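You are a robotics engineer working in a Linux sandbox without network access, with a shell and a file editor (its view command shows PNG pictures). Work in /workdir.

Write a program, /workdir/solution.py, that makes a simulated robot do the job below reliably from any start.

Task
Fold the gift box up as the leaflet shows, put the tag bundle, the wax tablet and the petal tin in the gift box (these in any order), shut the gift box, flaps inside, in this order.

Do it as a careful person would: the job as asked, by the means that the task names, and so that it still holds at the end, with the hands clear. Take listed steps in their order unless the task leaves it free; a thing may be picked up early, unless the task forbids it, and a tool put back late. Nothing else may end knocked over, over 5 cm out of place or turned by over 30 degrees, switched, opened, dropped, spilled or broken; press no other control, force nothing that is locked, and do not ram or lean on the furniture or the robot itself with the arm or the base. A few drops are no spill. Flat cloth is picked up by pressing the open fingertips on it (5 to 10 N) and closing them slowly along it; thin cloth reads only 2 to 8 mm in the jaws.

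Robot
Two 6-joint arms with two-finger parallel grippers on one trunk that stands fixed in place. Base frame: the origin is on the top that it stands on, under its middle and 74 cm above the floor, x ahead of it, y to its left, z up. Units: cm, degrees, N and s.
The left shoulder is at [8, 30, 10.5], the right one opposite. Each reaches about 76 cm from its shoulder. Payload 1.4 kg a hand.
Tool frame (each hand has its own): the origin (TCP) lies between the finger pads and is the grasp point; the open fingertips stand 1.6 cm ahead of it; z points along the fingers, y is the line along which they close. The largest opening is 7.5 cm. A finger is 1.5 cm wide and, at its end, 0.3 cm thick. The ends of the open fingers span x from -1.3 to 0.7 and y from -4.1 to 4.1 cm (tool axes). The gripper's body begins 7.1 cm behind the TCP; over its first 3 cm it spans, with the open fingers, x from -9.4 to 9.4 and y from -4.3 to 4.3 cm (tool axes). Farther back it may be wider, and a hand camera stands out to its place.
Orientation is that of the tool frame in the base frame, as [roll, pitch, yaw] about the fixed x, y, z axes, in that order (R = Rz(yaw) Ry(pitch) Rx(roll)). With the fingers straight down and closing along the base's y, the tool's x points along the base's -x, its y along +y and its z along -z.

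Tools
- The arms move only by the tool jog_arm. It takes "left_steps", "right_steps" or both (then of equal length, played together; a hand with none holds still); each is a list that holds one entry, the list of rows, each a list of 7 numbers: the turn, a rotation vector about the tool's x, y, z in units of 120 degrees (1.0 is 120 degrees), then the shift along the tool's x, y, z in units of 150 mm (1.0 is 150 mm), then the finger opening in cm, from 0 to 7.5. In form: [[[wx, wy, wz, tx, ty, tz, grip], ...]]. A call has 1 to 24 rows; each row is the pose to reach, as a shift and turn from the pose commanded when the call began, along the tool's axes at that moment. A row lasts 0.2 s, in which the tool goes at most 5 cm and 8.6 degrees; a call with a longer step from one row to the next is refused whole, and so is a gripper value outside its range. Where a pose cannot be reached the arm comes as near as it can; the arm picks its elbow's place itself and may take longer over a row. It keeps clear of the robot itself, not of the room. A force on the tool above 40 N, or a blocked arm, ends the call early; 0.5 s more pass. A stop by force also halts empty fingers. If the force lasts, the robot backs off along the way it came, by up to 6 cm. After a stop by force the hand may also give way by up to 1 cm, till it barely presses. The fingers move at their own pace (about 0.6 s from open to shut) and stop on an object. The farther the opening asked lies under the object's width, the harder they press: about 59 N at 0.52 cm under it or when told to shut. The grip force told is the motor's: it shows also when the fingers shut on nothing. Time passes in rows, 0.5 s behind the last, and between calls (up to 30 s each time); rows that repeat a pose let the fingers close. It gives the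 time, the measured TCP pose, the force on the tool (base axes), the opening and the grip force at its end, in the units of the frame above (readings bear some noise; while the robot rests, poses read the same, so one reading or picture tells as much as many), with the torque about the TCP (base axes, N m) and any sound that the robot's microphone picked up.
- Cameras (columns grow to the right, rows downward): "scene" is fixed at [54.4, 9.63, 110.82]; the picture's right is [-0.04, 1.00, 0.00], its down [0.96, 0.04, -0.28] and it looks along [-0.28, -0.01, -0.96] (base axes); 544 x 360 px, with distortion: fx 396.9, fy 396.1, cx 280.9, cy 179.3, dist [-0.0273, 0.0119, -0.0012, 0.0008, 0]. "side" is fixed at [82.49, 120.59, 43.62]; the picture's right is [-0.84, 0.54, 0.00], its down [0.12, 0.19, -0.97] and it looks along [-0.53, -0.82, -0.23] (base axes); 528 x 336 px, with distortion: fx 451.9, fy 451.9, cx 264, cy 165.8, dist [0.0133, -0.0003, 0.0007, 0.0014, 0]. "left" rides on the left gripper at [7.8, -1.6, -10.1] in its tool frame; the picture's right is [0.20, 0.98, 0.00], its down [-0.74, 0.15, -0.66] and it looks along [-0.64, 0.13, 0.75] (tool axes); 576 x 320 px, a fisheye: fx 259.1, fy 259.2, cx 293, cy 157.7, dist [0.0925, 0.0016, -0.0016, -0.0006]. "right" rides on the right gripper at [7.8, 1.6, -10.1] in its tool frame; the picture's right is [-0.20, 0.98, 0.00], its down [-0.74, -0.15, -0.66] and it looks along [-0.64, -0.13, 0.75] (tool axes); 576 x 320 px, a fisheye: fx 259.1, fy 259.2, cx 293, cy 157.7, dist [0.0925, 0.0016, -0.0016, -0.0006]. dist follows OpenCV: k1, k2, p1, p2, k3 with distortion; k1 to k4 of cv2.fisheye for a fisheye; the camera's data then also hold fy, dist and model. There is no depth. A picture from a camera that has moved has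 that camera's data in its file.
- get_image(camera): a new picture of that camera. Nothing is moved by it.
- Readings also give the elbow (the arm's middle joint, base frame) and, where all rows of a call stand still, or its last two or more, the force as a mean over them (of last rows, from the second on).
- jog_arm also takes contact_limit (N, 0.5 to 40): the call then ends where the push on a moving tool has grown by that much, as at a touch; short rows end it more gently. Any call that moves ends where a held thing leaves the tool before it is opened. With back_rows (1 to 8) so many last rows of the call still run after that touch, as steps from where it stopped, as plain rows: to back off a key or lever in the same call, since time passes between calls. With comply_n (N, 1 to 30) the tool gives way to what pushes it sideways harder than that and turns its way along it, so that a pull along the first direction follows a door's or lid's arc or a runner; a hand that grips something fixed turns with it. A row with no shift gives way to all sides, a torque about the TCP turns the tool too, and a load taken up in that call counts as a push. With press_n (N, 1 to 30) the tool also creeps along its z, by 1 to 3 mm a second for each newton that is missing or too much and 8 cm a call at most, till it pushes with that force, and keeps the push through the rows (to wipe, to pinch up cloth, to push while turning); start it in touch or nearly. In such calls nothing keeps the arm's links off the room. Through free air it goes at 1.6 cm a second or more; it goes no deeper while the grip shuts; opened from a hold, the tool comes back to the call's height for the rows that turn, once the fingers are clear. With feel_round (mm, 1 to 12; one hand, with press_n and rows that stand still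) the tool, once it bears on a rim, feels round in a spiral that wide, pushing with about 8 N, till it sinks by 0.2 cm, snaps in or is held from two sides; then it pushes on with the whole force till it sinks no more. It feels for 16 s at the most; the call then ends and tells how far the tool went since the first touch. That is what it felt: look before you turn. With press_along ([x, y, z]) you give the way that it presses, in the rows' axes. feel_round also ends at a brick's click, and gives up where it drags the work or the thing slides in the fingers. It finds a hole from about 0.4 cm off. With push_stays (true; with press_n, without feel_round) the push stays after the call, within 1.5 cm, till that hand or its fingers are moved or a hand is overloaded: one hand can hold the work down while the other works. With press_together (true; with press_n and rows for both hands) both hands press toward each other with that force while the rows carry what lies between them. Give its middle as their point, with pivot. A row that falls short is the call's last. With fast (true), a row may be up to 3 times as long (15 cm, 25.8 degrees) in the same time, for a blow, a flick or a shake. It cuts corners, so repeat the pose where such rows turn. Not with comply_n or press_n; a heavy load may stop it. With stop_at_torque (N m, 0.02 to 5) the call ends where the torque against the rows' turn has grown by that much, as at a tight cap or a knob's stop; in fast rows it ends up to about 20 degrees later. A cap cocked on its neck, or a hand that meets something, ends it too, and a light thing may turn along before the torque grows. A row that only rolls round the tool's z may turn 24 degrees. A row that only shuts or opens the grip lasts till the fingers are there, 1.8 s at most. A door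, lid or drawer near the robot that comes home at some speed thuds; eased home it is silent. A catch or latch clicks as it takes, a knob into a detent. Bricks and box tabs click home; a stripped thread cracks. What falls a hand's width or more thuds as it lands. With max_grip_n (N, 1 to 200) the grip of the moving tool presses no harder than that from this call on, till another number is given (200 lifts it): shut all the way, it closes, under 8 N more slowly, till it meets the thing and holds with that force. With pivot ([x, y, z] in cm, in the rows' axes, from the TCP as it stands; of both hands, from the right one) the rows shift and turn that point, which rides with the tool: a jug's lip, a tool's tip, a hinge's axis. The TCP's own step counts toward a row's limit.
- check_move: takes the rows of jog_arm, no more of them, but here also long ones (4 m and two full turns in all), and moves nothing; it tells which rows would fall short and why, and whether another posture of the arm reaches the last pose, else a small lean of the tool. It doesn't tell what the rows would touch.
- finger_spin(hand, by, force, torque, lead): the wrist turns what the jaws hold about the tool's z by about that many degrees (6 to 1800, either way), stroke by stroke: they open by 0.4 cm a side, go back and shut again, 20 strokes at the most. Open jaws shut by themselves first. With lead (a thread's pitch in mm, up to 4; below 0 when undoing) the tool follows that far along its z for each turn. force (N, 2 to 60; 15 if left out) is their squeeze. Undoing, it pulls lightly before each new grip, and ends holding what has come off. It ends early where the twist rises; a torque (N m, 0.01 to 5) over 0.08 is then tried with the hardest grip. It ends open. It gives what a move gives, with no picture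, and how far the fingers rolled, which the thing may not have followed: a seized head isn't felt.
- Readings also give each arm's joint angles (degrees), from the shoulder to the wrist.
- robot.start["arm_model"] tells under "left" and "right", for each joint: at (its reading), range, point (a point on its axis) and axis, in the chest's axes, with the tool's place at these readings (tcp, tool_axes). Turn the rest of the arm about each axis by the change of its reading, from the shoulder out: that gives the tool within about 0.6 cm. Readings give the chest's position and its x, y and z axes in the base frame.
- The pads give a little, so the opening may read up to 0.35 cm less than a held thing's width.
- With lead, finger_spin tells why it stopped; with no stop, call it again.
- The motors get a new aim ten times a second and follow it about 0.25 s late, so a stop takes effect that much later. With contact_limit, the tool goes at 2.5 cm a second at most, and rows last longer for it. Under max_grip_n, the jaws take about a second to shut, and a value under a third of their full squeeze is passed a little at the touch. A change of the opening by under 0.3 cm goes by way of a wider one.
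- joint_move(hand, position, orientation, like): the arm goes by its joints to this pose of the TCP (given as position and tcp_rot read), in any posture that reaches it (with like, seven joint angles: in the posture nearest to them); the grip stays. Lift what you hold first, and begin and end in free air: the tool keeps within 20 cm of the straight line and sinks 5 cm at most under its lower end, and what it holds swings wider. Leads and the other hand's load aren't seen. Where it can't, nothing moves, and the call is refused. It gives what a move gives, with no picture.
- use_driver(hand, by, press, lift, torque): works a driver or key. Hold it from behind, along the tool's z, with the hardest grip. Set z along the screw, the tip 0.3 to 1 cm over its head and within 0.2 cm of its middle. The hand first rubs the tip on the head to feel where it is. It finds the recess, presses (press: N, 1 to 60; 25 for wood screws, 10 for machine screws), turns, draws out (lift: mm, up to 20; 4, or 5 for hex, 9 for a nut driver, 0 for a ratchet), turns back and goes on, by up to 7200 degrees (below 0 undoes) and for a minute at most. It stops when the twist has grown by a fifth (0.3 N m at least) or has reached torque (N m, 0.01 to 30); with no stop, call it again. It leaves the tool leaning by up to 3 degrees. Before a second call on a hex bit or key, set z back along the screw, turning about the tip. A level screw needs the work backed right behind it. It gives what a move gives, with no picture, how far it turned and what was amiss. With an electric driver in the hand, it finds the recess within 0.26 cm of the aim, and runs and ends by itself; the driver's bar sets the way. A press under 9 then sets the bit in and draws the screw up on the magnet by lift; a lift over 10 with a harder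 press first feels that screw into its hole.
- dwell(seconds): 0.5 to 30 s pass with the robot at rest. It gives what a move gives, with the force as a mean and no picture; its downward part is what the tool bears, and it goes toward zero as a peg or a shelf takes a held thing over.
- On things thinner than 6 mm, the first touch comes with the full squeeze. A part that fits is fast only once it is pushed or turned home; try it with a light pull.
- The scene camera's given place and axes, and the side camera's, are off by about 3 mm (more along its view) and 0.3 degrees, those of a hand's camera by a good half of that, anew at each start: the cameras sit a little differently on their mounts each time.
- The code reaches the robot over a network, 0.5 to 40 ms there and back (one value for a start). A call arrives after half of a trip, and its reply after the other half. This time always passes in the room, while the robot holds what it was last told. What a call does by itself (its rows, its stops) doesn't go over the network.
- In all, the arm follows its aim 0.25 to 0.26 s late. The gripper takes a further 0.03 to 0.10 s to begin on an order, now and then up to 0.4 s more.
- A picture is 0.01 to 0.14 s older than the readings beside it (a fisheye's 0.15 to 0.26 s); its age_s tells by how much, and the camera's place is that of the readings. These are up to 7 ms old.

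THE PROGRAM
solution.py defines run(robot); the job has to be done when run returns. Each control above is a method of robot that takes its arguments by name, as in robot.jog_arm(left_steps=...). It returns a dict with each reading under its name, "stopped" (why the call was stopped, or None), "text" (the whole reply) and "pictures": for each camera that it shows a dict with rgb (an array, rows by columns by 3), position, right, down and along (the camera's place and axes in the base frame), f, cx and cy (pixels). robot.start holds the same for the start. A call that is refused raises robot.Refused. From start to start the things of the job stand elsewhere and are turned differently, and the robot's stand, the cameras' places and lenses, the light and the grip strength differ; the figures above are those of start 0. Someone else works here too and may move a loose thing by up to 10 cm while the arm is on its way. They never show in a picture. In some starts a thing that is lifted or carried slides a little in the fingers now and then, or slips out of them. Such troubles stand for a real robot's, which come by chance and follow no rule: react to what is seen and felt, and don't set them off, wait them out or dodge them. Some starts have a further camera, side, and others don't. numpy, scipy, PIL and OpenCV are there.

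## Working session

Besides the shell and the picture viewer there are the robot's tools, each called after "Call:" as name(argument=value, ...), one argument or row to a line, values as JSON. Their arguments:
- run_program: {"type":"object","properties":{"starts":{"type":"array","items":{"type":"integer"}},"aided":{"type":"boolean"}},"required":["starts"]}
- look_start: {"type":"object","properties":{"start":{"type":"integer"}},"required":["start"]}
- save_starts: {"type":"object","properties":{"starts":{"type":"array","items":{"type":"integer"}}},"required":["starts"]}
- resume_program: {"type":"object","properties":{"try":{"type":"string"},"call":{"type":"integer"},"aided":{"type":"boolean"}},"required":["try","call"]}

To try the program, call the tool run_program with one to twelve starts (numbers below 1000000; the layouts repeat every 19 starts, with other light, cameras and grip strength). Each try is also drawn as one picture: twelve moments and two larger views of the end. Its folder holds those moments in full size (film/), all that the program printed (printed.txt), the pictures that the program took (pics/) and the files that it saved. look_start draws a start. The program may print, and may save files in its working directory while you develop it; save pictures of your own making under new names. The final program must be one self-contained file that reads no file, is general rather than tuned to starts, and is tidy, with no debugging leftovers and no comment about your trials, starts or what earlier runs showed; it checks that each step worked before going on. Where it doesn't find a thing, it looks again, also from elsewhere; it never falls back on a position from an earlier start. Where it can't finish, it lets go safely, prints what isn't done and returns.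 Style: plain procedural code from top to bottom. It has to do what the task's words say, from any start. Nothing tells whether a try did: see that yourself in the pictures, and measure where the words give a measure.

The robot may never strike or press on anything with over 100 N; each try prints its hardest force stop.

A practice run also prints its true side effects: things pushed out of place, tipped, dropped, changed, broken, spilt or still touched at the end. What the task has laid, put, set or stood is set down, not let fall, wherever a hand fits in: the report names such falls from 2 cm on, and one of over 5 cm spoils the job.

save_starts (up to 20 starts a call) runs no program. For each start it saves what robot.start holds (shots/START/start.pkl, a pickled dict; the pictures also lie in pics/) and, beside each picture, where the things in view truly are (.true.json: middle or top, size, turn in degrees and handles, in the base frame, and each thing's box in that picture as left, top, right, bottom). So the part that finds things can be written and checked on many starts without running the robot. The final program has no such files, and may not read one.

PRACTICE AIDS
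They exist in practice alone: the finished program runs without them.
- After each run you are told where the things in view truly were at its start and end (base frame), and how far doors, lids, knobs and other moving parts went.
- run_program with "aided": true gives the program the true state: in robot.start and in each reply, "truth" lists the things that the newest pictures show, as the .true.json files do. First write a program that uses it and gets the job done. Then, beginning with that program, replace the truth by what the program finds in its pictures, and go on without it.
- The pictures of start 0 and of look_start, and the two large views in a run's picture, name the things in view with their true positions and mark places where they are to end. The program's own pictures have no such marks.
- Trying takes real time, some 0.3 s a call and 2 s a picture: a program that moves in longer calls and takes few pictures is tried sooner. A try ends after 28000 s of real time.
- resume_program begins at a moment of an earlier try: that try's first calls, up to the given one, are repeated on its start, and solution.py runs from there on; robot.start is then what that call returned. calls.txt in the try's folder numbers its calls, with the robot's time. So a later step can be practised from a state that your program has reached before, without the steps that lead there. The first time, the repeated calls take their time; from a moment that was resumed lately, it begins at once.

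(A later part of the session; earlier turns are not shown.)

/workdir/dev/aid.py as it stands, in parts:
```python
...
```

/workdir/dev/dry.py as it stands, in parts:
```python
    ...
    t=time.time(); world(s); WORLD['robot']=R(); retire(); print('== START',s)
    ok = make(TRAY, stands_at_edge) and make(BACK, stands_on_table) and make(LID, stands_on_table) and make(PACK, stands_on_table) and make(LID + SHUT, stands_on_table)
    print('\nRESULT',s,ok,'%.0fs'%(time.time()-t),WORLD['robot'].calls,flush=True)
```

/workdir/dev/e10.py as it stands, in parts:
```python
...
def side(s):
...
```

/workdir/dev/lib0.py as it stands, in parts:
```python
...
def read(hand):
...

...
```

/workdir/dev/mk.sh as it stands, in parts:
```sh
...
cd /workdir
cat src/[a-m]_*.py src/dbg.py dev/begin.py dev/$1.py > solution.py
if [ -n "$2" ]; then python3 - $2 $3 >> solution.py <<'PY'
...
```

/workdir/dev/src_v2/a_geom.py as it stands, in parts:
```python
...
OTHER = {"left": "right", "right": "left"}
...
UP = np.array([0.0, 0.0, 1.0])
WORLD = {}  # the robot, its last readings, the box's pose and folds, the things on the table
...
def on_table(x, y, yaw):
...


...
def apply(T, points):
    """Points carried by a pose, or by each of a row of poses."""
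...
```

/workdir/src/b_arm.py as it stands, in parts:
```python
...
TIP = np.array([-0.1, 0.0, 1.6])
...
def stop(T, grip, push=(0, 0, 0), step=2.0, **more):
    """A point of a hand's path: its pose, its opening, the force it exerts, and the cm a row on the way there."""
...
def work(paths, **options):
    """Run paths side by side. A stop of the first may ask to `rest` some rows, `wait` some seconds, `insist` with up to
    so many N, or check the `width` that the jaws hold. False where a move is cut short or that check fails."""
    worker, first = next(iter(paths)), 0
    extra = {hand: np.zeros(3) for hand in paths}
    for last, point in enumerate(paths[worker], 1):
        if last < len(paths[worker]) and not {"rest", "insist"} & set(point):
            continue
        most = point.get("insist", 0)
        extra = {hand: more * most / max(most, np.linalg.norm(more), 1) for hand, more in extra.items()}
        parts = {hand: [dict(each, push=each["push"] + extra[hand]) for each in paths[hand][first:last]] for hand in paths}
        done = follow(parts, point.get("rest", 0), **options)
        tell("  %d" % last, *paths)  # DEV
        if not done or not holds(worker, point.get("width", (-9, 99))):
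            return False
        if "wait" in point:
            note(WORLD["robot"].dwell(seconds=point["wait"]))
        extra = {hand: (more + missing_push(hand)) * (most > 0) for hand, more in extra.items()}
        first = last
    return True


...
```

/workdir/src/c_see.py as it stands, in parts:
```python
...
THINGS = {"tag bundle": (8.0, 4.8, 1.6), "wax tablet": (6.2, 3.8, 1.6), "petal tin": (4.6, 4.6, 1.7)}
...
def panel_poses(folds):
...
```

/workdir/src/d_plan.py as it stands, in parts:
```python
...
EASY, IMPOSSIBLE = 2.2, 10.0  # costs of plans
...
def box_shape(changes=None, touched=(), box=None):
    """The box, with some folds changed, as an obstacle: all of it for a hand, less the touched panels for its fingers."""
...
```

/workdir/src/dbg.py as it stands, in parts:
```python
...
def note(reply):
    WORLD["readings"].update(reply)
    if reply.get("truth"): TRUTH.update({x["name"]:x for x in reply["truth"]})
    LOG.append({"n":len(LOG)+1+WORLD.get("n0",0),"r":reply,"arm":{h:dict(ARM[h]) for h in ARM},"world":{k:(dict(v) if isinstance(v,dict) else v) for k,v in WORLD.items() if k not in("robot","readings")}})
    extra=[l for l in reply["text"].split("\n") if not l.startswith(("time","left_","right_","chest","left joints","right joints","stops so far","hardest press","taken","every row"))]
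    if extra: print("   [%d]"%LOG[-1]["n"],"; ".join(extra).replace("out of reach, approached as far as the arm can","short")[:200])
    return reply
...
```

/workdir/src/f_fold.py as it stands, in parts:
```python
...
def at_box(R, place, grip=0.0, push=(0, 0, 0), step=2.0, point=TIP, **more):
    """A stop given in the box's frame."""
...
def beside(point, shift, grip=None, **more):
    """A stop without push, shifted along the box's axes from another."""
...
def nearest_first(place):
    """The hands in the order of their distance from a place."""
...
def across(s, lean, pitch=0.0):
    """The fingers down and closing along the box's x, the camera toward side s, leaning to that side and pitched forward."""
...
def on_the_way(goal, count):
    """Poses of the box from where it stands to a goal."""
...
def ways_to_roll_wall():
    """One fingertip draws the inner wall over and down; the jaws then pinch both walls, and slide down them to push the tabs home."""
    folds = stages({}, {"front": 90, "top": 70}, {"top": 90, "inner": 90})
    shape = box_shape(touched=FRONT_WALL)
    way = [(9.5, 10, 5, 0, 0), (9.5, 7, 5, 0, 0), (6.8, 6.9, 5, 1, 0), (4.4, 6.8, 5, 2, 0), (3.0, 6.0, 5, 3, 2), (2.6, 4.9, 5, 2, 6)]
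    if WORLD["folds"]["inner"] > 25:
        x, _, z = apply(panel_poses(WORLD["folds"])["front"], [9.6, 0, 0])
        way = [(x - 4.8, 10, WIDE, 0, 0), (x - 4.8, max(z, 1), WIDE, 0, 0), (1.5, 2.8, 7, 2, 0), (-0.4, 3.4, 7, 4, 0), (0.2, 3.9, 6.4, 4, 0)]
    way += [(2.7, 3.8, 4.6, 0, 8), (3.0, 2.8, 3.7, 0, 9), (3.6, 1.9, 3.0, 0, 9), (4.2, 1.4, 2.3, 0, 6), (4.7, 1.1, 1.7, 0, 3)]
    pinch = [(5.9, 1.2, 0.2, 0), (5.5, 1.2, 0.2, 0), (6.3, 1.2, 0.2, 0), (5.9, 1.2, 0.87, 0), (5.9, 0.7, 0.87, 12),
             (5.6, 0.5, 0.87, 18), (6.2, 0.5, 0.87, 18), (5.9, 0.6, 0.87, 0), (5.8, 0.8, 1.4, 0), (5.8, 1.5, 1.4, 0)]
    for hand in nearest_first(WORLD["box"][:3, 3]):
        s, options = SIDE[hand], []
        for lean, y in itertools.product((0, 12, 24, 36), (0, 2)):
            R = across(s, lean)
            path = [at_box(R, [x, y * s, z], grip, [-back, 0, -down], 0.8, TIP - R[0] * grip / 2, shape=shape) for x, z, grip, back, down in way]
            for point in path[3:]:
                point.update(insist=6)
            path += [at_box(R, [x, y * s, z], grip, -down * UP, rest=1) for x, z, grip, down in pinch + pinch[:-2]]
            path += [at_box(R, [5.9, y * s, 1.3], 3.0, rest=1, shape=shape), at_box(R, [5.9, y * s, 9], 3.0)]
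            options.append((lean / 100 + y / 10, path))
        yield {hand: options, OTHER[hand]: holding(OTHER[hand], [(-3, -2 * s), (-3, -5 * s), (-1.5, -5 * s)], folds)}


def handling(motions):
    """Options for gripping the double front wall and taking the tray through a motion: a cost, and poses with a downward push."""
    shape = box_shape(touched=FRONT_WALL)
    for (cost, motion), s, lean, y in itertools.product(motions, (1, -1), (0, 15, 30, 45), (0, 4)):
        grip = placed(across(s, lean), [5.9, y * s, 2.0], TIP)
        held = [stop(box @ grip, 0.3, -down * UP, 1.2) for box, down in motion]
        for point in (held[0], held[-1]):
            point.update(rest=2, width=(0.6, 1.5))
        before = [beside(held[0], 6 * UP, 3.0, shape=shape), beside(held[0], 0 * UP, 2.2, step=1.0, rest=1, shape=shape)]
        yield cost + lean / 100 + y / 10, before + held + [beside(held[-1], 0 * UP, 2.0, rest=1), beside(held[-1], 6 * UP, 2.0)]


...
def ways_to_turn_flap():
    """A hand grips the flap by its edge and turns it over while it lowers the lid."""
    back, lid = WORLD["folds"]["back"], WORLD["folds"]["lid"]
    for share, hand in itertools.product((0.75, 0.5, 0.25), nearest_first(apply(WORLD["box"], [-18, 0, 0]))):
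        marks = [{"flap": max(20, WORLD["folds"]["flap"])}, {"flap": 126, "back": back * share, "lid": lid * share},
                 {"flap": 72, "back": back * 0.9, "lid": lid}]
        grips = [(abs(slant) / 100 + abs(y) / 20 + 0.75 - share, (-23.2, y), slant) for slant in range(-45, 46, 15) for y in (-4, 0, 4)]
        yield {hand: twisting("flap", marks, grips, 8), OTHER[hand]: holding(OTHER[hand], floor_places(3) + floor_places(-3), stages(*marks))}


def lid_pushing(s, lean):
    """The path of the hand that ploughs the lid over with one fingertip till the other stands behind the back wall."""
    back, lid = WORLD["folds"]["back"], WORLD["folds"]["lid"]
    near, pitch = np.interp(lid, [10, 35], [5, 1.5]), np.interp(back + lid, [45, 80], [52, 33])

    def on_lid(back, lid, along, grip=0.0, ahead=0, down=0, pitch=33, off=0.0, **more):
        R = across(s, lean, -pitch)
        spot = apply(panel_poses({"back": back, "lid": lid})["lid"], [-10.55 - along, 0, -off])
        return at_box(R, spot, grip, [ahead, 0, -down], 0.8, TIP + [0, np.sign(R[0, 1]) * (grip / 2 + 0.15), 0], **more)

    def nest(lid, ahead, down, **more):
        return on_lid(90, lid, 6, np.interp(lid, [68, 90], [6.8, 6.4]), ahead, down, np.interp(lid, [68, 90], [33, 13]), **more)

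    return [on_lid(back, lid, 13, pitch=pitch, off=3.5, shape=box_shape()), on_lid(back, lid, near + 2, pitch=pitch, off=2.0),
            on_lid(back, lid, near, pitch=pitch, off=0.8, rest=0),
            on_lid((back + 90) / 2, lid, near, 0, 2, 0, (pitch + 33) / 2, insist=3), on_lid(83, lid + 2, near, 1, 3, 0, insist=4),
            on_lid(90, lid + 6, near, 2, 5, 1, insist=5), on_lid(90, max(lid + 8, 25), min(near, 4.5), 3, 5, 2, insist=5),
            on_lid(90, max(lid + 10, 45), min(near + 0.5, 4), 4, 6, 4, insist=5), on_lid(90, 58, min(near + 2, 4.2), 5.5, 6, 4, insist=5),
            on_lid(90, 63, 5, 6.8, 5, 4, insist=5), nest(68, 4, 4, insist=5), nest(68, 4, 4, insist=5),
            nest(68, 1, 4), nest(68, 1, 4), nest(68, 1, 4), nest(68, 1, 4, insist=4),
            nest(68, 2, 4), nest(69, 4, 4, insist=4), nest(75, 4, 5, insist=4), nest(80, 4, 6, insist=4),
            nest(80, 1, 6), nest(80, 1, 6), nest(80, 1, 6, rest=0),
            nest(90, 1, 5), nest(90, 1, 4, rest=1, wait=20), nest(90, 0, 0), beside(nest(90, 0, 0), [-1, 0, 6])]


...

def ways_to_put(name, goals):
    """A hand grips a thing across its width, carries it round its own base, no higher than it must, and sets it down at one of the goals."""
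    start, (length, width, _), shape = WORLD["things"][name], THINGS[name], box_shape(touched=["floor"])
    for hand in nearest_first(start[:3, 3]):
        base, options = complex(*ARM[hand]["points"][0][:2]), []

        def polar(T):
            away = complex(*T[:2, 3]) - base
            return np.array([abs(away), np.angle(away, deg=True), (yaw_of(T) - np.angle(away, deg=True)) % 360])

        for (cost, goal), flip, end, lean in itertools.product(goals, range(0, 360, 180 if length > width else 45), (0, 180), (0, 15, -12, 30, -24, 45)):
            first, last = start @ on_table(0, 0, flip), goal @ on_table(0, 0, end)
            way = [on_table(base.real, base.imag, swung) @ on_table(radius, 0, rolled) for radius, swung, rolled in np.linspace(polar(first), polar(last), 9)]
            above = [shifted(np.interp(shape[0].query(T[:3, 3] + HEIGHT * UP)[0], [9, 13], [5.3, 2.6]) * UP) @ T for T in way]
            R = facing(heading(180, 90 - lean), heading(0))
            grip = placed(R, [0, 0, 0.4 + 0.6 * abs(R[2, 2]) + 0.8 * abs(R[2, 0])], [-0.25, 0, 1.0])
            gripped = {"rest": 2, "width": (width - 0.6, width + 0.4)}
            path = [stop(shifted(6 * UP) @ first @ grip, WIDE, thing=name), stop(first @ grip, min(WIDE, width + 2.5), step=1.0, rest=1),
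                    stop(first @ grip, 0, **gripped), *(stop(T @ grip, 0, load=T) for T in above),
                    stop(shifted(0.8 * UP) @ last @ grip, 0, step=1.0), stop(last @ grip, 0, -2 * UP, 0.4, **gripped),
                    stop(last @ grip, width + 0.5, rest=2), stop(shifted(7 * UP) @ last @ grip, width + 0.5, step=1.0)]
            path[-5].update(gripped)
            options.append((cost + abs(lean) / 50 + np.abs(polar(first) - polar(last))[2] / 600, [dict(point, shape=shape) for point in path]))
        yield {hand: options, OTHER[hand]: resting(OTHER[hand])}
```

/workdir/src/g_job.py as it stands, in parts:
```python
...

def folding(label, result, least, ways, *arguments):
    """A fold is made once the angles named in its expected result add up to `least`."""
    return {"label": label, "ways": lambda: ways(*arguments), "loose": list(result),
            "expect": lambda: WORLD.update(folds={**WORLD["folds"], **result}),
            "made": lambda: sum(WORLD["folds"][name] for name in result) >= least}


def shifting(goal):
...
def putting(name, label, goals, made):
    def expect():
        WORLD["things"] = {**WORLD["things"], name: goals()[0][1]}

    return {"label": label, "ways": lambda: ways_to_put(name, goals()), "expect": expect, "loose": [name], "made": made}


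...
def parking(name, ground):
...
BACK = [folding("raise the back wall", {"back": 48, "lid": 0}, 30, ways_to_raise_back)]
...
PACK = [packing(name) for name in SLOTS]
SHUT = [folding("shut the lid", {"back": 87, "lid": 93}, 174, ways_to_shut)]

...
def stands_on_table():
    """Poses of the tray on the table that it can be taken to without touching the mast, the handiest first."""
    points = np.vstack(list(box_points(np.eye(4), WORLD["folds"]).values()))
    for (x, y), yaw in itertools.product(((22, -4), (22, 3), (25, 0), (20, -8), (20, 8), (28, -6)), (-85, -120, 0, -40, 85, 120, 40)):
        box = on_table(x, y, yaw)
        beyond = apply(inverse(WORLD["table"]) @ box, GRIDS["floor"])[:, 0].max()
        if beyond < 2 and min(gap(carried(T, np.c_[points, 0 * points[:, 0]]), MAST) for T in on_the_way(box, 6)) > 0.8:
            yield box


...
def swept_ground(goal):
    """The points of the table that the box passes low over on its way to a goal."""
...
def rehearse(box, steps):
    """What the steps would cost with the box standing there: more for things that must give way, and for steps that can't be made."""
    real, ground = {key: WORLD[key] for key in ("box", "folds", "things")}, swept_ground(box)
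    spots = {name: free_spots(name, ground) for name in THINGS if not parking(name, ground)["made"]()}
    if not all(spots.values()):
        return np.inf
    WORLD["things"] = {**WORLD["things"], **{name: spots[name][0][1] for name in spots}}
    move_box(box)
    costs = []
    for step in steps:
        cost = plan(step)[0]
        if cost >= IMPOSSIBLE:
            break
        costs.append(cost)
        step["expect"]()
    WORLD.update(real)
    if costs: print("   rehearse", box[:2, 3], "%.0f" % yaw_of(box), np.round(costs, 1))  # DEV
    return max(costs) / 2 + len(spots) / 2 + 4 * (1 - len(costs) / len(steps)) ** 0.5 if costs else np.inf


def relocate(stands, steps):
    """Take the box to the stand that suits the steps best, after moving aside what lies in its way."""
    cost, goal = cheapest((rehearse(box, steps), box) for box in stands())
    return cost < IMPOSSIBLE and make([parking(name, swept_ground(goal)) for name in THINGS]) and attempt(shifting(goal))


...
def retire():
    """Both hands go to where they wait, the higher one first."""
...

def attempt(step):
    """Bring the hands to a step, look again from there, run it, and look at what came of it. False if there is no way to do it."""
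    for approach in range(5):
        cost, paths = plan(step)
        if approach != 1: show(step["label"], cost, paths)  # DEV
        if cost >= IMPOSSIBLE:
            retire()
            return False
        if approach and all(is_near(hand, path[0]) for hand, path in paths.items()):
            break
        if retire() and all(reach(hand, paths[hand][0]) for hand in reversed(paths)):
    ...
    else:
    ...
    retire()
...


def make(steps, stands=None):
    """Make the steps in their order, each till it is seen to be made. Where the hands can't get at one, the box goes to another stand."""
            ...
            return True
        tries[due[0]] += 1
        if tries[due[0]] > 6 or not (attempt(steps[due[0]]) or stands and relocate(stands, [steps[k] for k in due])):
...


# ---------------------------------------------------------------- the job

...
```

View /workdir/v/a.png

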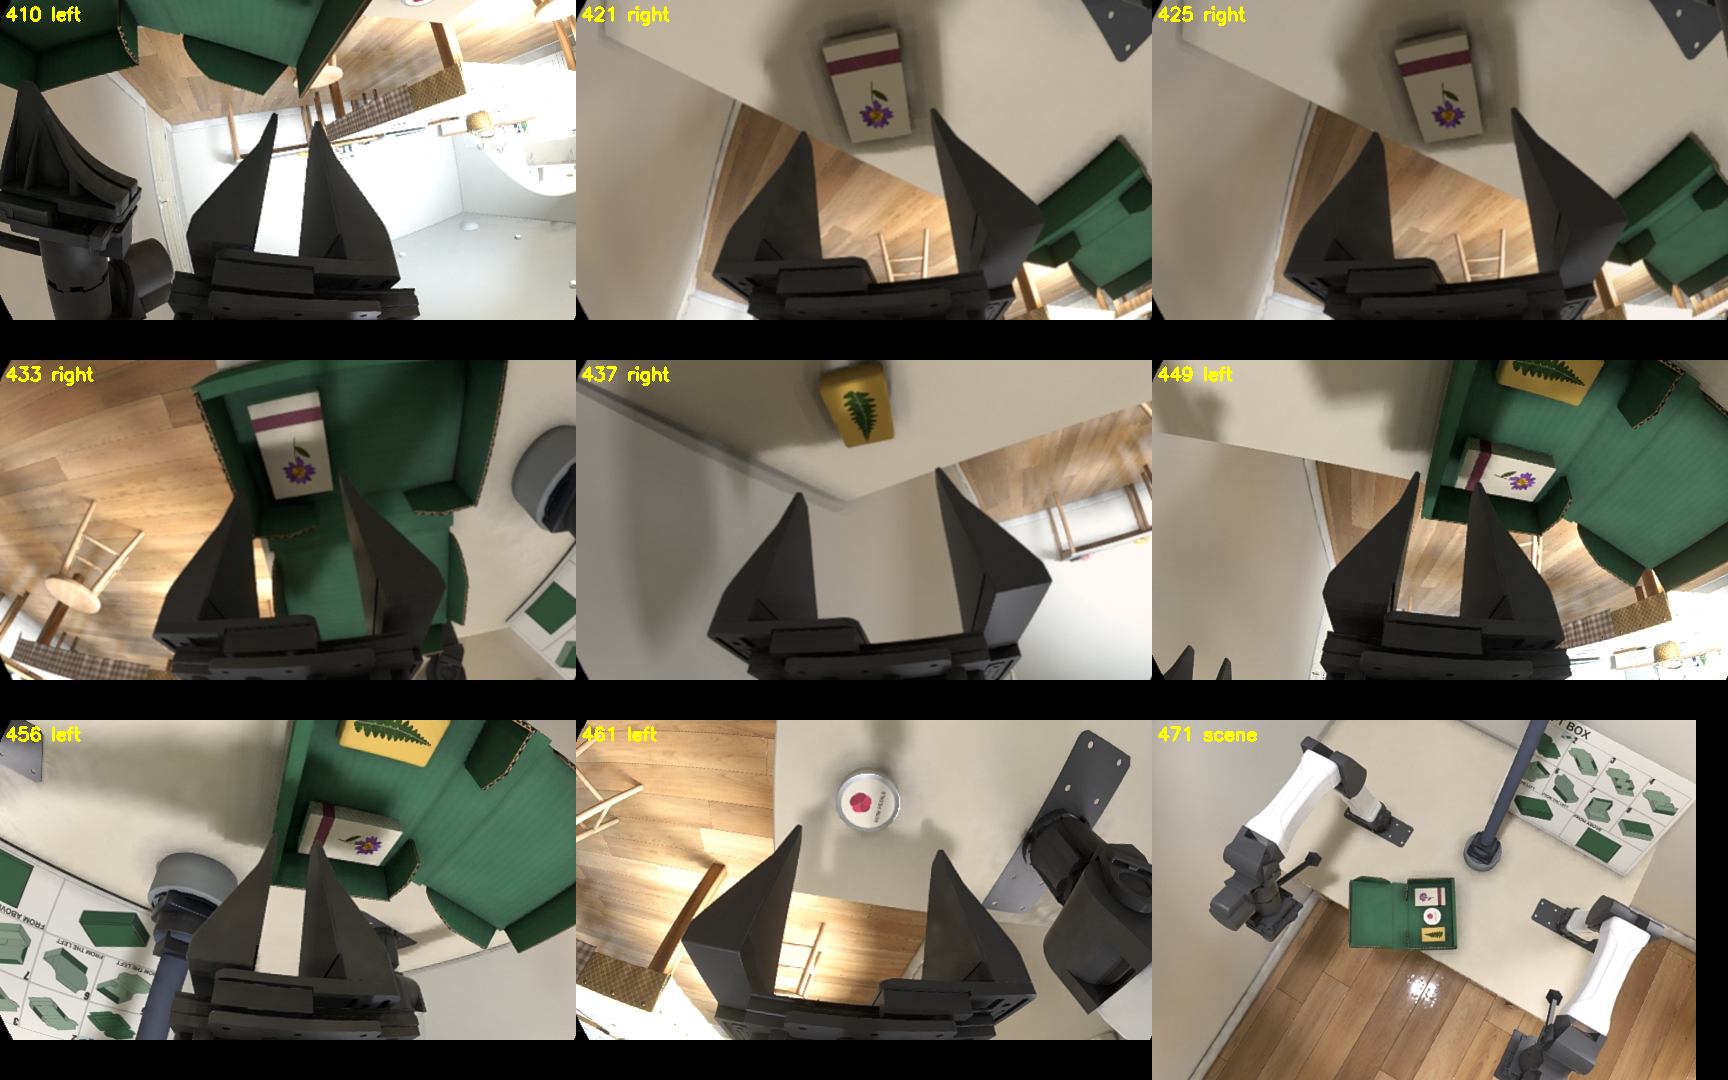

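```bash
cd /workdir && python3 - <<'E'
s=open('src/f_fold.py').read()
a=s.index('def lid_pushing'); b=s.index('def ways_to_put')
s=s[:a]+'''# Shutting, row by row. The hand on the lid: the back wall's and the lid's angle, its opening, its push ahead and down.
# The hand in front: its place ahead and up, its push back and down. Last, what is done at that stop.
SHUTTING = [(50, 0, 0, 0.5, 0, 6.6, 2.7, 0.5, 0, {"rest": 0}),
            (65, 1, 0, 1, 1, 6.6, 2.7, 1, 0, {"insist": 2}),
            (78, 2, 0.8, 2, 1.5, 6.6, 2.7, 1.5, 0, {"insist": 2}),
            (90, 4, 1.6, 3, 2, 6.6, 2.7, 2.5, 0, {"insist": 3}),
            (90, 14, 2.4, 4.5, 2.5, 6.6, 2.7, 4, 0, {"insist": 4}),
            (90, 28, 3.2, 4.5, 3.5, 6.6, 2.7, 4, 0, {"insist": 5}),
            (90, 45, 4.2, 4.5, 4, 6.6, 2.7, 4, 0, {"insist": 5}),
            (90, 58, 5.5, 4.5, 4, 6.6, 2.7, 4, 0, {"insist": 5}),
            (90, 66, 6.8, 4, 4, 6.6, 2.7, 4, 0, {"insist": 5}),
            (90, 66, 6.8, 3, 4, 6.6, 2.7, 3, 0, {"insist": 5}),
            (90, 66, 6.8, 0.5, 4, 6.6, 2.7, 0, 0, {}),
            (90, 66, 6.8, 0.5, 4, 8.5, 3, 0, 0, {}),
            (90, 66, 6.8, 0.5, 4, 8.5, 5.9, 0, 0, {"insist": 3}),
            (90, 66, 6.8, 0.5, 4, 7, 5.9, 0, 0, {"insist": 3}),
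            (90, 66, 6.8, 1.5, 4, 5.8, 5.9, 1, 0, {"insist": 4}),
            (90, 68, 6.8, 3, 4, 4.8, 5.8, 3, 0, {"insist": 4}),
            (90, 72, 6.8, 3, 5, 4.8, 5.7, 3, 0, {"insist": 4}),
            (90, 76, 6.8, 3, 5, 5.0, 5.5, 3, 0, {"insist": 4}),
            (90, 80, 6.8, 3, 6, 5.3, 5.3, 3, 0, {"insist": 4}),
            (90, 80, 6.8, 0.5, 6, 7.5, 5.6, 0, 0, {}),
            (90, 80, 6.8, 0.5, 6, 7.5, 9, 0, 0, {}),
            (90, 80, 6.8, 0.5, 6, 3.8, 9, 0, 0, {"rest": 0}),
            (90, 90, 6.8, 0.5, 5, 4, 4.9, 0, 4, {}),
            (90, 90, 6.8, 0.5, 4, 4, 4.8, 0, 8, {"rest": 1, "wait": 20}),
            (90, 90, 6.8, 0, 0, 4, 4.9, 0, 0, {})]


def lid_pushing(s, lean):
    """The path of the hand that ploughs the lid over with one fingertip till the other stands behind the back wall.
    A lid that is soft from bending is pushed near its crease, so that the back wall rises first."""
    bent = WORLD["folds"]["lid"]

    def on_lid(back, lid, along, off, grip=0.0, push=(0, 0, 0), **more):
        R = across(s, lean, -np.interp(back + lid, [45, 80, 158, 180], [52, 33, 33, 13]))
        spot = apply(panel_poses({"back": back, "lid": lid})["lid"], [-10.55 - along, 0, -off])
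        return at_box(R, spot, grip, push, 0.8, TIP + [0, np.sign(R[0, 1]) * (grip / 2 + 0.15), 0], **more)

    path = [on_lid(WORLD["folds"]["back"], bent, along, off) for along, off in ((13, 3.5), (12, 3.5), (11, 3.3), (8, 1.5))]
    path[0].update(shape=box_shape())
    for back, lid, grip, ahead, down, *_, more in SHUTTING:
        along = np.interp(lid, [28, 66], [np.interp(bent, [8, 30], [6, 1.5]), 6])
        path.append(on_lid(max(back, WORLD["folds"]["back"]), max(lid, bent + lid / 4), along, 0, grip, [ahead, 0, -down], **more))
    return path + [beside(path[-1], [-1, 0, 6])]


def flap_tucking(s, lean):
    """The path of the hand that backs the front wall meanwhile, tucks the flap in and presses the lid home."""
    way = [(9, 8, 0, 0), (8, 2.7, 0, 0), (6.6, 2.7, 0, 0), (6.6, 2.7, 0, 0)] + [row[5:9] for row in SHUTTING] + [(4, 11, 0, 0)]
    return [at_box(across(s, lean, 35), [x, 0, z], 0, [-back, 0, -down], 1.0) for x, z, back, down in way]


def ways_to_shut():
    for hand in nearest_first(apply(WORLD["box"], [-18, 0, 0])):
        yield {hand: [(lean / 40, lid_pushing(s, lean)) for s in (1, -1) for lean in (0, 15, 30)],
               OTHER[hand]: [(lean / 40, flap_tucking(s, lean)) for s in (1, -1) for lean in (0, 15)]}


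'''+s[b:]
s=s.replace('''    pinch = [(5.9, 1.2, 0.2, 0), (5.5, 1.2, 0.2, 0), (6.3, 1.2, 0.2, 0), (5.9, 1.2, 0.87, 0), (5.9, 0.7, 0.87, 12),
             (5.6, 0.5, 0.87, 18), (6.2, 0.5, 0.87, 18), (5.9, 0.6, 0.87, 0), (5.8, 0.8, 1.4, 0), (5.8, 1.5, 1.4, 0)]
''','''    pinch = [(5.9, 1.2, 0.2, 0), (5.5, 1.2, 0.2, 0), (6.3, 1.2, 0.2, 0), (5.9, 1.2, 0.87, 0), (5.9, 0.7, 0.87, 12),
             (6.1, 0.5, 0.87, 18), (5.9, 0.6, 0.87, 0)]
    again = [(4.7, 1.1, 3.6, 0), (5.6, 1.1, 1.8, 0)] + pinch
''')
s=s.replace('''for x, z, grip, down in pinch + pinch[:-2]]
''','''for x, z, grip, down in pinch]
            path += 2 * [at_box(R, [x, y * s, z], grip, -down * UP, rest=1, unless=2) for x, z, grip, down in again]
''')
s=s.replace('''stop(first @ grip, 0, **gripped), *''','''dict(stop(first @ grip, 0, **gripped), rest=7), *''')
s=s.replace("[5.9, y * s, 2.0], TIP)","[5.9, y * s, 2.3], TIP)").replace("[beside(held[-1], 0 * UP, 2.0, rest=1), beside(held[-1], 6 * UP, 2.0)]","[beside(held[-1], 0 * UP, 2.8, rest=2), beside(held[-1], 6 * UP, 2.8, step=1.2)]")
s=s.replace("abs(y) / 20 + 0.75 - share,","abs(y) / 20 + 1.5 - 2 * share,")
open('src/f_fold.py','w').write(s)

s=open('src/b_arm.py').read()
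s=s.replace('''    WORLD["readings"].update(reply)
''','''    WORLD["readings"].update(reply)
    WORLD["clicks"] += str(reply.get("heard")).count("click")
''')
s=s.replace('''    """Run paths side by side. A stop of the first may ask to `rest` some rows, `wait` some seconds, `insist` with up to
    so many N, or check the `width` that the jaws hold. False where a move is cut short or that check fails."""
    worker, first = next(iter(paths)), 0
''','''    """Run paths side by side. A stop of the first may ask to `rest` some rows, `wait` some seconds, `insist` with up to so many N,
    be made only `unless` so many clicks were heard, or check the `width` that the jaws hold. False if cut short or that check fails."""
    worker, first, WORLD["clicks"] = next(iter(paths)), 0, 0
''')
s=s.replace('''        if last < len(paths[worker]) and not {"rest", "insist"} & set(point):
''','''        if WORLD["clicks"] >= point.get("unless", np.inf):
            first = last
        if first == last or last < len(paths[worker]) and not {"rest", "insist"} & set(point):
''')
open('src/b_arm.py','w').write(s)
s=open('src/dbg.py').read()
s=s.replace('''    if reply.get("truth"):''','''    WORLD["clicks"] = WORLD.get("clicks",0) + str(reply.get("heard")).count("click")
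    if reply.get("truth"):''')
open('src/dbg.py','w').write(s)

s=open('src/g_job.py').read()
s=s.replace('''def folding(label, result, least, ways, *arguments):''','''def folding(label, result, least, ways, *arguments, handy=2.8):''')
s=s.replace('''"loose": list(result),''','''"loose": list(result), "handy": handy,''')
s=s.replace('''"loose": [name], "made": made}''','''"loose": [name], "made": made, "handy": 2.2}''')
s=s.replace("174, ways_to_shut)","174, ways_to_shut, handy=1.0)")
s=s.replace('''    for (x, y), yaw in itertools.product(((22, -4), (22, 3), (25, 0), (20, -8), (20, 8), (28, -6)), (-85, -120, 0, -40, 85, 120, 40)):
        box = on_table(x, y, yaw)
''','''    wide = 1 if WORLD["open"][1] or not WORLD["open"][-1] else -1
    for s, (x, y), yaw in itertools.product((wide, -wide), ((22, -4), (22, 3), (25, 0), (20, -8), (20, 8), (28, -6)), (-85, -120, 0, -40)):
        box = on_table(x, y * s, yaw * s)
''')
s=s.replace('''MAST) for T in on_the_way(box, 6)) > 0.8:''','''MAST) for T in on_the_way(box, 6)[1:]) > 0.5:''')
s=s.replace('''        costs.append(cost)
''','''        costs.append(cost / step["handy"])
''')
s=s.replace('''    return max(costs) / 2 + len(spots) / 2 + 4 *''','''    return 2.2 * max(costs) + len(spots) / 2 + 3 *''')
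s=s.replace('''    return cost < IMPOSSIBLE and make([parking(name, swept_ground(goal)) for name in THINGS]) and attempt(shifting(goal))''',
'''    return cost < np.inf and make([parking(name, swept_ground(goal)) for name in THINGS]) and attempt(shifting(goal))''')
s=s.replace("def attempt(step):","def attempt(step, limit=IMPOSSIBLE):").replace('''        if cost >= IMPOSSIBLE:
            retire()''','''        if cost >= limit:
            retire()''')
a=s.index('        tries[due[0]] += 1'); b=s.index('# ---------------------------------------------------------------- the job')
s=s[:a]+'''        step, tries[due[0]] = steps[due[0]], tries[due[0]] + 1
        choosy = stands and tries[due[0]] == 1
        if tries[due[0]] > 6 or not (attempt(step, step["handy"] if choosy else IMPOSSIBLE)
                                     or stands and relocate(stands, [steps[k] for k in due]) or choosy):
            print("Not done: could not %s." % step["label"])
            return False


'''+s[b:]
open('src/g_job.py','w').write(s)
s=open('dev/aid.py').read()
s=s.replace("make(BACK, stands_on_table)","(WORLD['folds']['flap']>40 or make(BACK, stands_on_table))")
open('dev/aid.py','w').write(s)
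E
export OMP_NUM_THREADS=1 OPENBLAS_NUM_THREADS=1; python3 dev/dry.py 6 > /tmp/a.txt 2>&1 & python3 dev/dry.py 2 > /tmp/b.txt 2>&1; wait; cat /tmp/a.txt /tmp/b.txt; dev/mk.sh aid 039 386
```

```text
== START 6
raise a side inf;    rehearse [29.3  1.5] -0 [0.1 0.1 0.2 0.4 0.2 0.6 0.  0.8 0.6]
   rehearse [29.3 -0. ] -0 [0.1 0.1 0.2 0.4 0.2 0.7 0.  0.8 0.6]
move petal tin 1.8l; move box withi 0.4l; raise a side 0.2l; raise a side 0.2r; turn an ear in 0.5l; turn an ear in 1.1l; turn an ear in 0.5r; turn an ear in 1.8r; raise front wa 0.1l; crease front w 2.1l; lock inner wal 1.7l; raise back wal 1.7l; turn a wing in inf;    rehearse [22. -4.] -85 [0.8 0.7]
   rehearse [22. -4.] -40 [0.6]
   rehearse [22.  3.] -85 [1.]
   rehearse [22.  3.] -40 [1.1]
   rehearse [20. -8.] -85 [0.7]
move box withi 0.5r; turn a wing in 2.2l; turn a wing in 1.8l; turn flap in inf;    rehearse [22. -4.] -120 [0.7]
move box withi 0.4r; turn flap in 2.0l; put tag bundle 1.2r; put wax tablet 2.1r; put petal tin  inf;    rehearse [22. -4.] 0 [0.5]
move box withi 1.1r; put petal tin  1.1l; shut lid inf;    rehearse [22. -4.] -85 [0.6]
move box withi 1.1r; shut lid 0.6l; 
RESULT 6 True 68s 305
== START 2
raise a side inf;    rehearse [29.1   1.56] 0 [0.1 0.1 0.2 0.6 0.2 0.3 0.  0.8 0.6]
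   rehearse [29.11  0.06] 0 [0.1 0.1 0.2 0.6 0.2 0.4 0.1 0.8 0.6]
move tag bundl 1.8r; move box withi 1.3l; raise a side 0.2l; raise a side 0.2r; turn an ear in 0.5l; turn an ear in 1.7l; turn an ear in 0.5r; turn an ear in 0.9r; raise front wa 0.1l; crease front w 2.3r; lock inner wal 1.7l; raise back wal 1.8l; turn a wing in inf;    rehearse [22. -4.] -85 [0.8 0.7]
   rehearse [22. -4.] -40 [0.6]
   rehearse [22.  3.] -85 [1.]
   rehearse [22.  3.] -40 [1.1]
   rehearse [20. -8.] -85 [0.8]
move box withi 0.5r; turn a wing in 2.2l; turn a wing in 1.8l; turn flap in inf;    rehearse [22. -4.] -120 [0.7]
move box withi 0.4r; turn flap in 2.1l; put tag bundle inf;    rehearse [22. -4.] 0 [0.8]
   rehearse [22. -4.] -40 [0.8 1.  0.4]
move box withi 0.4r; put tag bundle 1.7r; put wax tablet 2.3l;    rehearse [22. -4.] -85 [1. 1.]
   rehearse [22. -4.] -120 [1.5]
move box withi 0.5r; put wax tablet 2.3l; put petal tin  2.2l;    rehearse [22. -4.] -85 [1.]
move box withi 0.4r; put petal tin  2.2l; shut lid 0.7l; 
RESULT 2 True 74s 313
```

```bash
cd /workdir && ls -la . src dev && wc -l src/* dev/*.py && cat dev/mk.sh dev/aid.py dev/begin.py
```

```text
.:
total 128
drwxr-xr-x 10 agent agent  4096 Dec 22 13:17 .
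drwxr-xr-x 22 root  root   4096 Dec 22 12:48 ..
drwxr-xr-x  2 agent agent  4096 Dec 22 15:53 __pycache__
drwxr-xr-x  4 agent agent  4096 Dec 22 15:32 dev
drwxr-xr-x  2 agent agent  4096 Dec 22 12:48 pics
drwxr-xr-x 41 agent agent  4096 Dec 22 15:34 runs
drwxr-xr-x 21 agent agent  4096 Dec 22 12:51 shots
-rw-r--r--  1 agent agent 88304 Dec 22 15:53 solution.py
drwxr-xr-x  2 agent agent  4096 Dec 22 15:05 src
drwxr-xr-x  3 agent agent  4096 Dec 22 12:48 start0
drwxr-xr-x  2 agent agent  4096 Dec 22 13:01 v

dev:
total 152
drwxr-xr-x  4 agent agent 4096 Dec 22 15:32 .
drwxr-xr-x 10 agent agent 4096 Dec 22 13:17 ..
-rw-r--r--  1 agent agent  805 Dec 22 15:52 aid.py
-rw-r--r--  1 agent agent 2507 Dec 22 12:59 ba.py
-rw-r--r--  1 agent agent  603 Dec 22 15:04 begin.py
-rw-r--r--  1 agent agent 6094 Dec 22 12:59 box.py
-rw-r--r--  1 agent agent  808 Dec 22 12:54 cam.py
-rw-r--r--  1 agent agent 1493 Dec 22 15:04 dry.py
-rw-r--r--  1 agent agent  635 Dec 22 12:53 e1.py
-rw-r--r--  1 agent agent 1989 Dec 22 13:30 e10.py
-rw-r--r--  1 agent agent 1014 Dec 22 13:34 e11.py
-rw-r--r--  1 agent agent 2264 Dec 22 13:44 e12.py
-rw-r--r--  1 agent agent 3178 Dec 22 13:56 e13.py
-rw-r--r--  1 agent agent 1696 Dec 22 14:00 e14.py
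-rw-r--r--  1 agent agent 2448 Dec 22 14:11 e15.py
-rw-r--r--  1 agent agent 3021 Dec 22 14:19 e16.py
-rw-r--r--  1 agent agent 3019 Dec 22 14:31 e17.py
-rw-r--r--  1 agent agent 3087 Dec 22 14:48 e18.py
-rw-r--r--  1 agent agent 1324 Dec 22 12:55 e2.py
-rw-r--r--  1 agent agent  802 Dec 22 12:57 e3.py
-rw-r--r--  1 agent agent 1760 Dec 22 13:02 e4.py
-rw-r--r--  1 agent agent  994 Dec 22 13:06 e5.py
-rw-r--r--  1 agent agent 1532 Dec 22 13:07 e6.py
-rw-r--r--  1 agent agent 1467 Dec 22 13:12 e7.py
-rw-r--r--  1 agent agent 1084 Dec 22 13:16 e8.py
-rw-r--r--  1 agent agent  622 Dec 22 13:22 e9.py
-rw-r--r--  1 agent agent  782 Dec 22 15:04 lay.py
-rw-r--r--  1 agent agent 6794 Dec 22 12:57 lib0.py
-rwxr-xr-x  1 agent agent  641 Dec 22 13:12 mk.sh
-rw-r--r--  1 agent agent  870 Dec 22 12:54 mont.py
-rw-r--r--  1 agent agent  906 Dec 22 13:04 off.py
-rw-r--r--  1 agent agent  391 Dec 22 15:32 ov.py
drwxr-xr-x  2 agent agent 4096 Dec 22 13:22 src_v1
drwxr-xr-x  2 agent agent 4096 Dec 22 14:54 src_v2
-rw-r--r--  1 agent agent  263 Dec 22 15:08 t.py
-rw-r--r--  1 agent agent  166 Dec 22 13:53 tl.py

src:
total 100
drwxr-xr-x  2 agent agent  4096 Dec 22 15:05 .
drwxr-xr-x 10 agent agent  4096 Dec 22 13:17 ..
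-rw-r--r--  1 agent agent  2532 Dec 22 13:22 a_geom.py
-rw-r--r--  1 agent agent 11569 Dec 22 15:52 b_arm.py
-rw-r--r--  1 agent agent 15106 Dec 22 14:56 c_see.py
-rw-r--r--  1 agent agent 11557 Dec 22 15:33 d_plan.py
-rw-r--r--  1 agent agent  5296 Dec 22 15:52 dbg.py
-rw-r--r--  1 agent agent 20936 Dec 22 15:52 f_fold.py
-rw-r--r--  1 agent agent 12704 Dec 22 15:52 g_job.py
    92 src/a_geom.py
   246 src/b_arm.py
   296 src/c_see.py
   229 src/d_plan.py
    71 src/dbg.py
   343 src/f_fold.py
   257 src/g_job.py
    13 dev/aid.py
    45 dev/ba.py
    12 dev/begin.py
   103 dev/box.py
    18 dev/cam.py
    29 dev/dry.py
    17 dev/e1.py
    31 dev/e10.py
    17 dev/e11.py
    35 dev/e12.py
    45 dev/e13.py
    28 dev/e14.py
    36 dev/e15.py
    43 dev/e16.py
    40 dev/e17.py
    36 dev/e18.py
    31 dev/e2.py
    21 dev/e3.py
    41 dev/e4.py
    20 dev/e5.py
    26 dev/e6.py
    27 dev/e7.py
    21 dev/e8.py
    11 dev/e9.py
    17 dev/lay.py
   171 dev/lib0.py
    14 dev/mont.py
    17 dev/off.py
     7 dev/ov.py
     5 dev/t.py
     4 dev/tl.py
  2515 total
#!/bin/bash
# mk.sh experiment [run call]  -> solution.py (dev build); run+call embed the program state for resume_program
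cd /workdir
cat src/[a-m]_*.py src/dbg.py dev/begin.py dev/$1.py > solution.py
if [ -n "$2" ]; then python3 - $2 $3 >> solution.py <<'PY'
import pickle,sys,glob,base64
L=pickle.load(open(sorted(glob.glob('runs/%s'%sys.argv[1]) or glob.glob('runs/%s*'%sys.argv[1]))[-1]+'/log.pkl','rb'))['log']
e=[e for e in L if e['n']==int(sys.argv[2])][0]
print("BLOB='%s'"%base64.b64encode(pickle.dumps({k:e[k] for k in ('arm','world','n')})).decode())
PY
else echo "BLOB=None" >> solution.py; fi
python3 -m py_compile solution.py
def find_things():
    TRUTH.update({x["name"]:x for x in WORLD["robot"].start["truth"] if x["name"] not in TRUTH})
    if len(true_things())<3: look('side')
    tell('cal'); sync(); print('things',list(WORLD['things']))
def observe(pictures,loose=()):
    OBS.append({'pics':[p['n'] for p in pictures],'loose':loose,'world':{k:WORLD[k] for k in ('box','folds','things')}})
    for e in LOG:
        if e['n']>=pictures[0]['n'] and e['r'].get('truth'): WORLD['readings']['truth']=e['r']['truth']; sync()
def main(robot):
    if BLOB: load_state(robot,BLOB)
    else: survey(robot)
    ok = make(TRAY, stands_at_edge) and (WORLD['folds']['flap']>40 or make(BACK, stands_on_table)) and make(LID, stands_on_table) and make(PACK, stands_on_table) and make(LID + SHUT, stands_on_table)
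    print("RESULT", ok)
def run(robot):
    t=time.process_time()
    try: main(robot)
    finally: dump(robot); print("cpu %.0f calls %d time %.0f"%(time.process_time()-t,len(LOG),WORLD["readings"]["time"]))
def true_things():
    return {n:shifted(t['foot_top_z'][0]*UP)@on_table(*t['centre'][:2],t['yaw']+90) for n,t in TRUTH.items() if n in THINGS}
def sync():
    WORLD['box']=true_box(); WORLD['folds']={**WORLD['folds'],**true_folds()}; WORLD['things']={**WORLD['things'],**true_things()}
def wait(t): note(WORLD['robot'].dwell(seconds=t))
_look=look
def look(camera):
    p=_look(camera); p['n']=LOG[-1]['n']; return p
```

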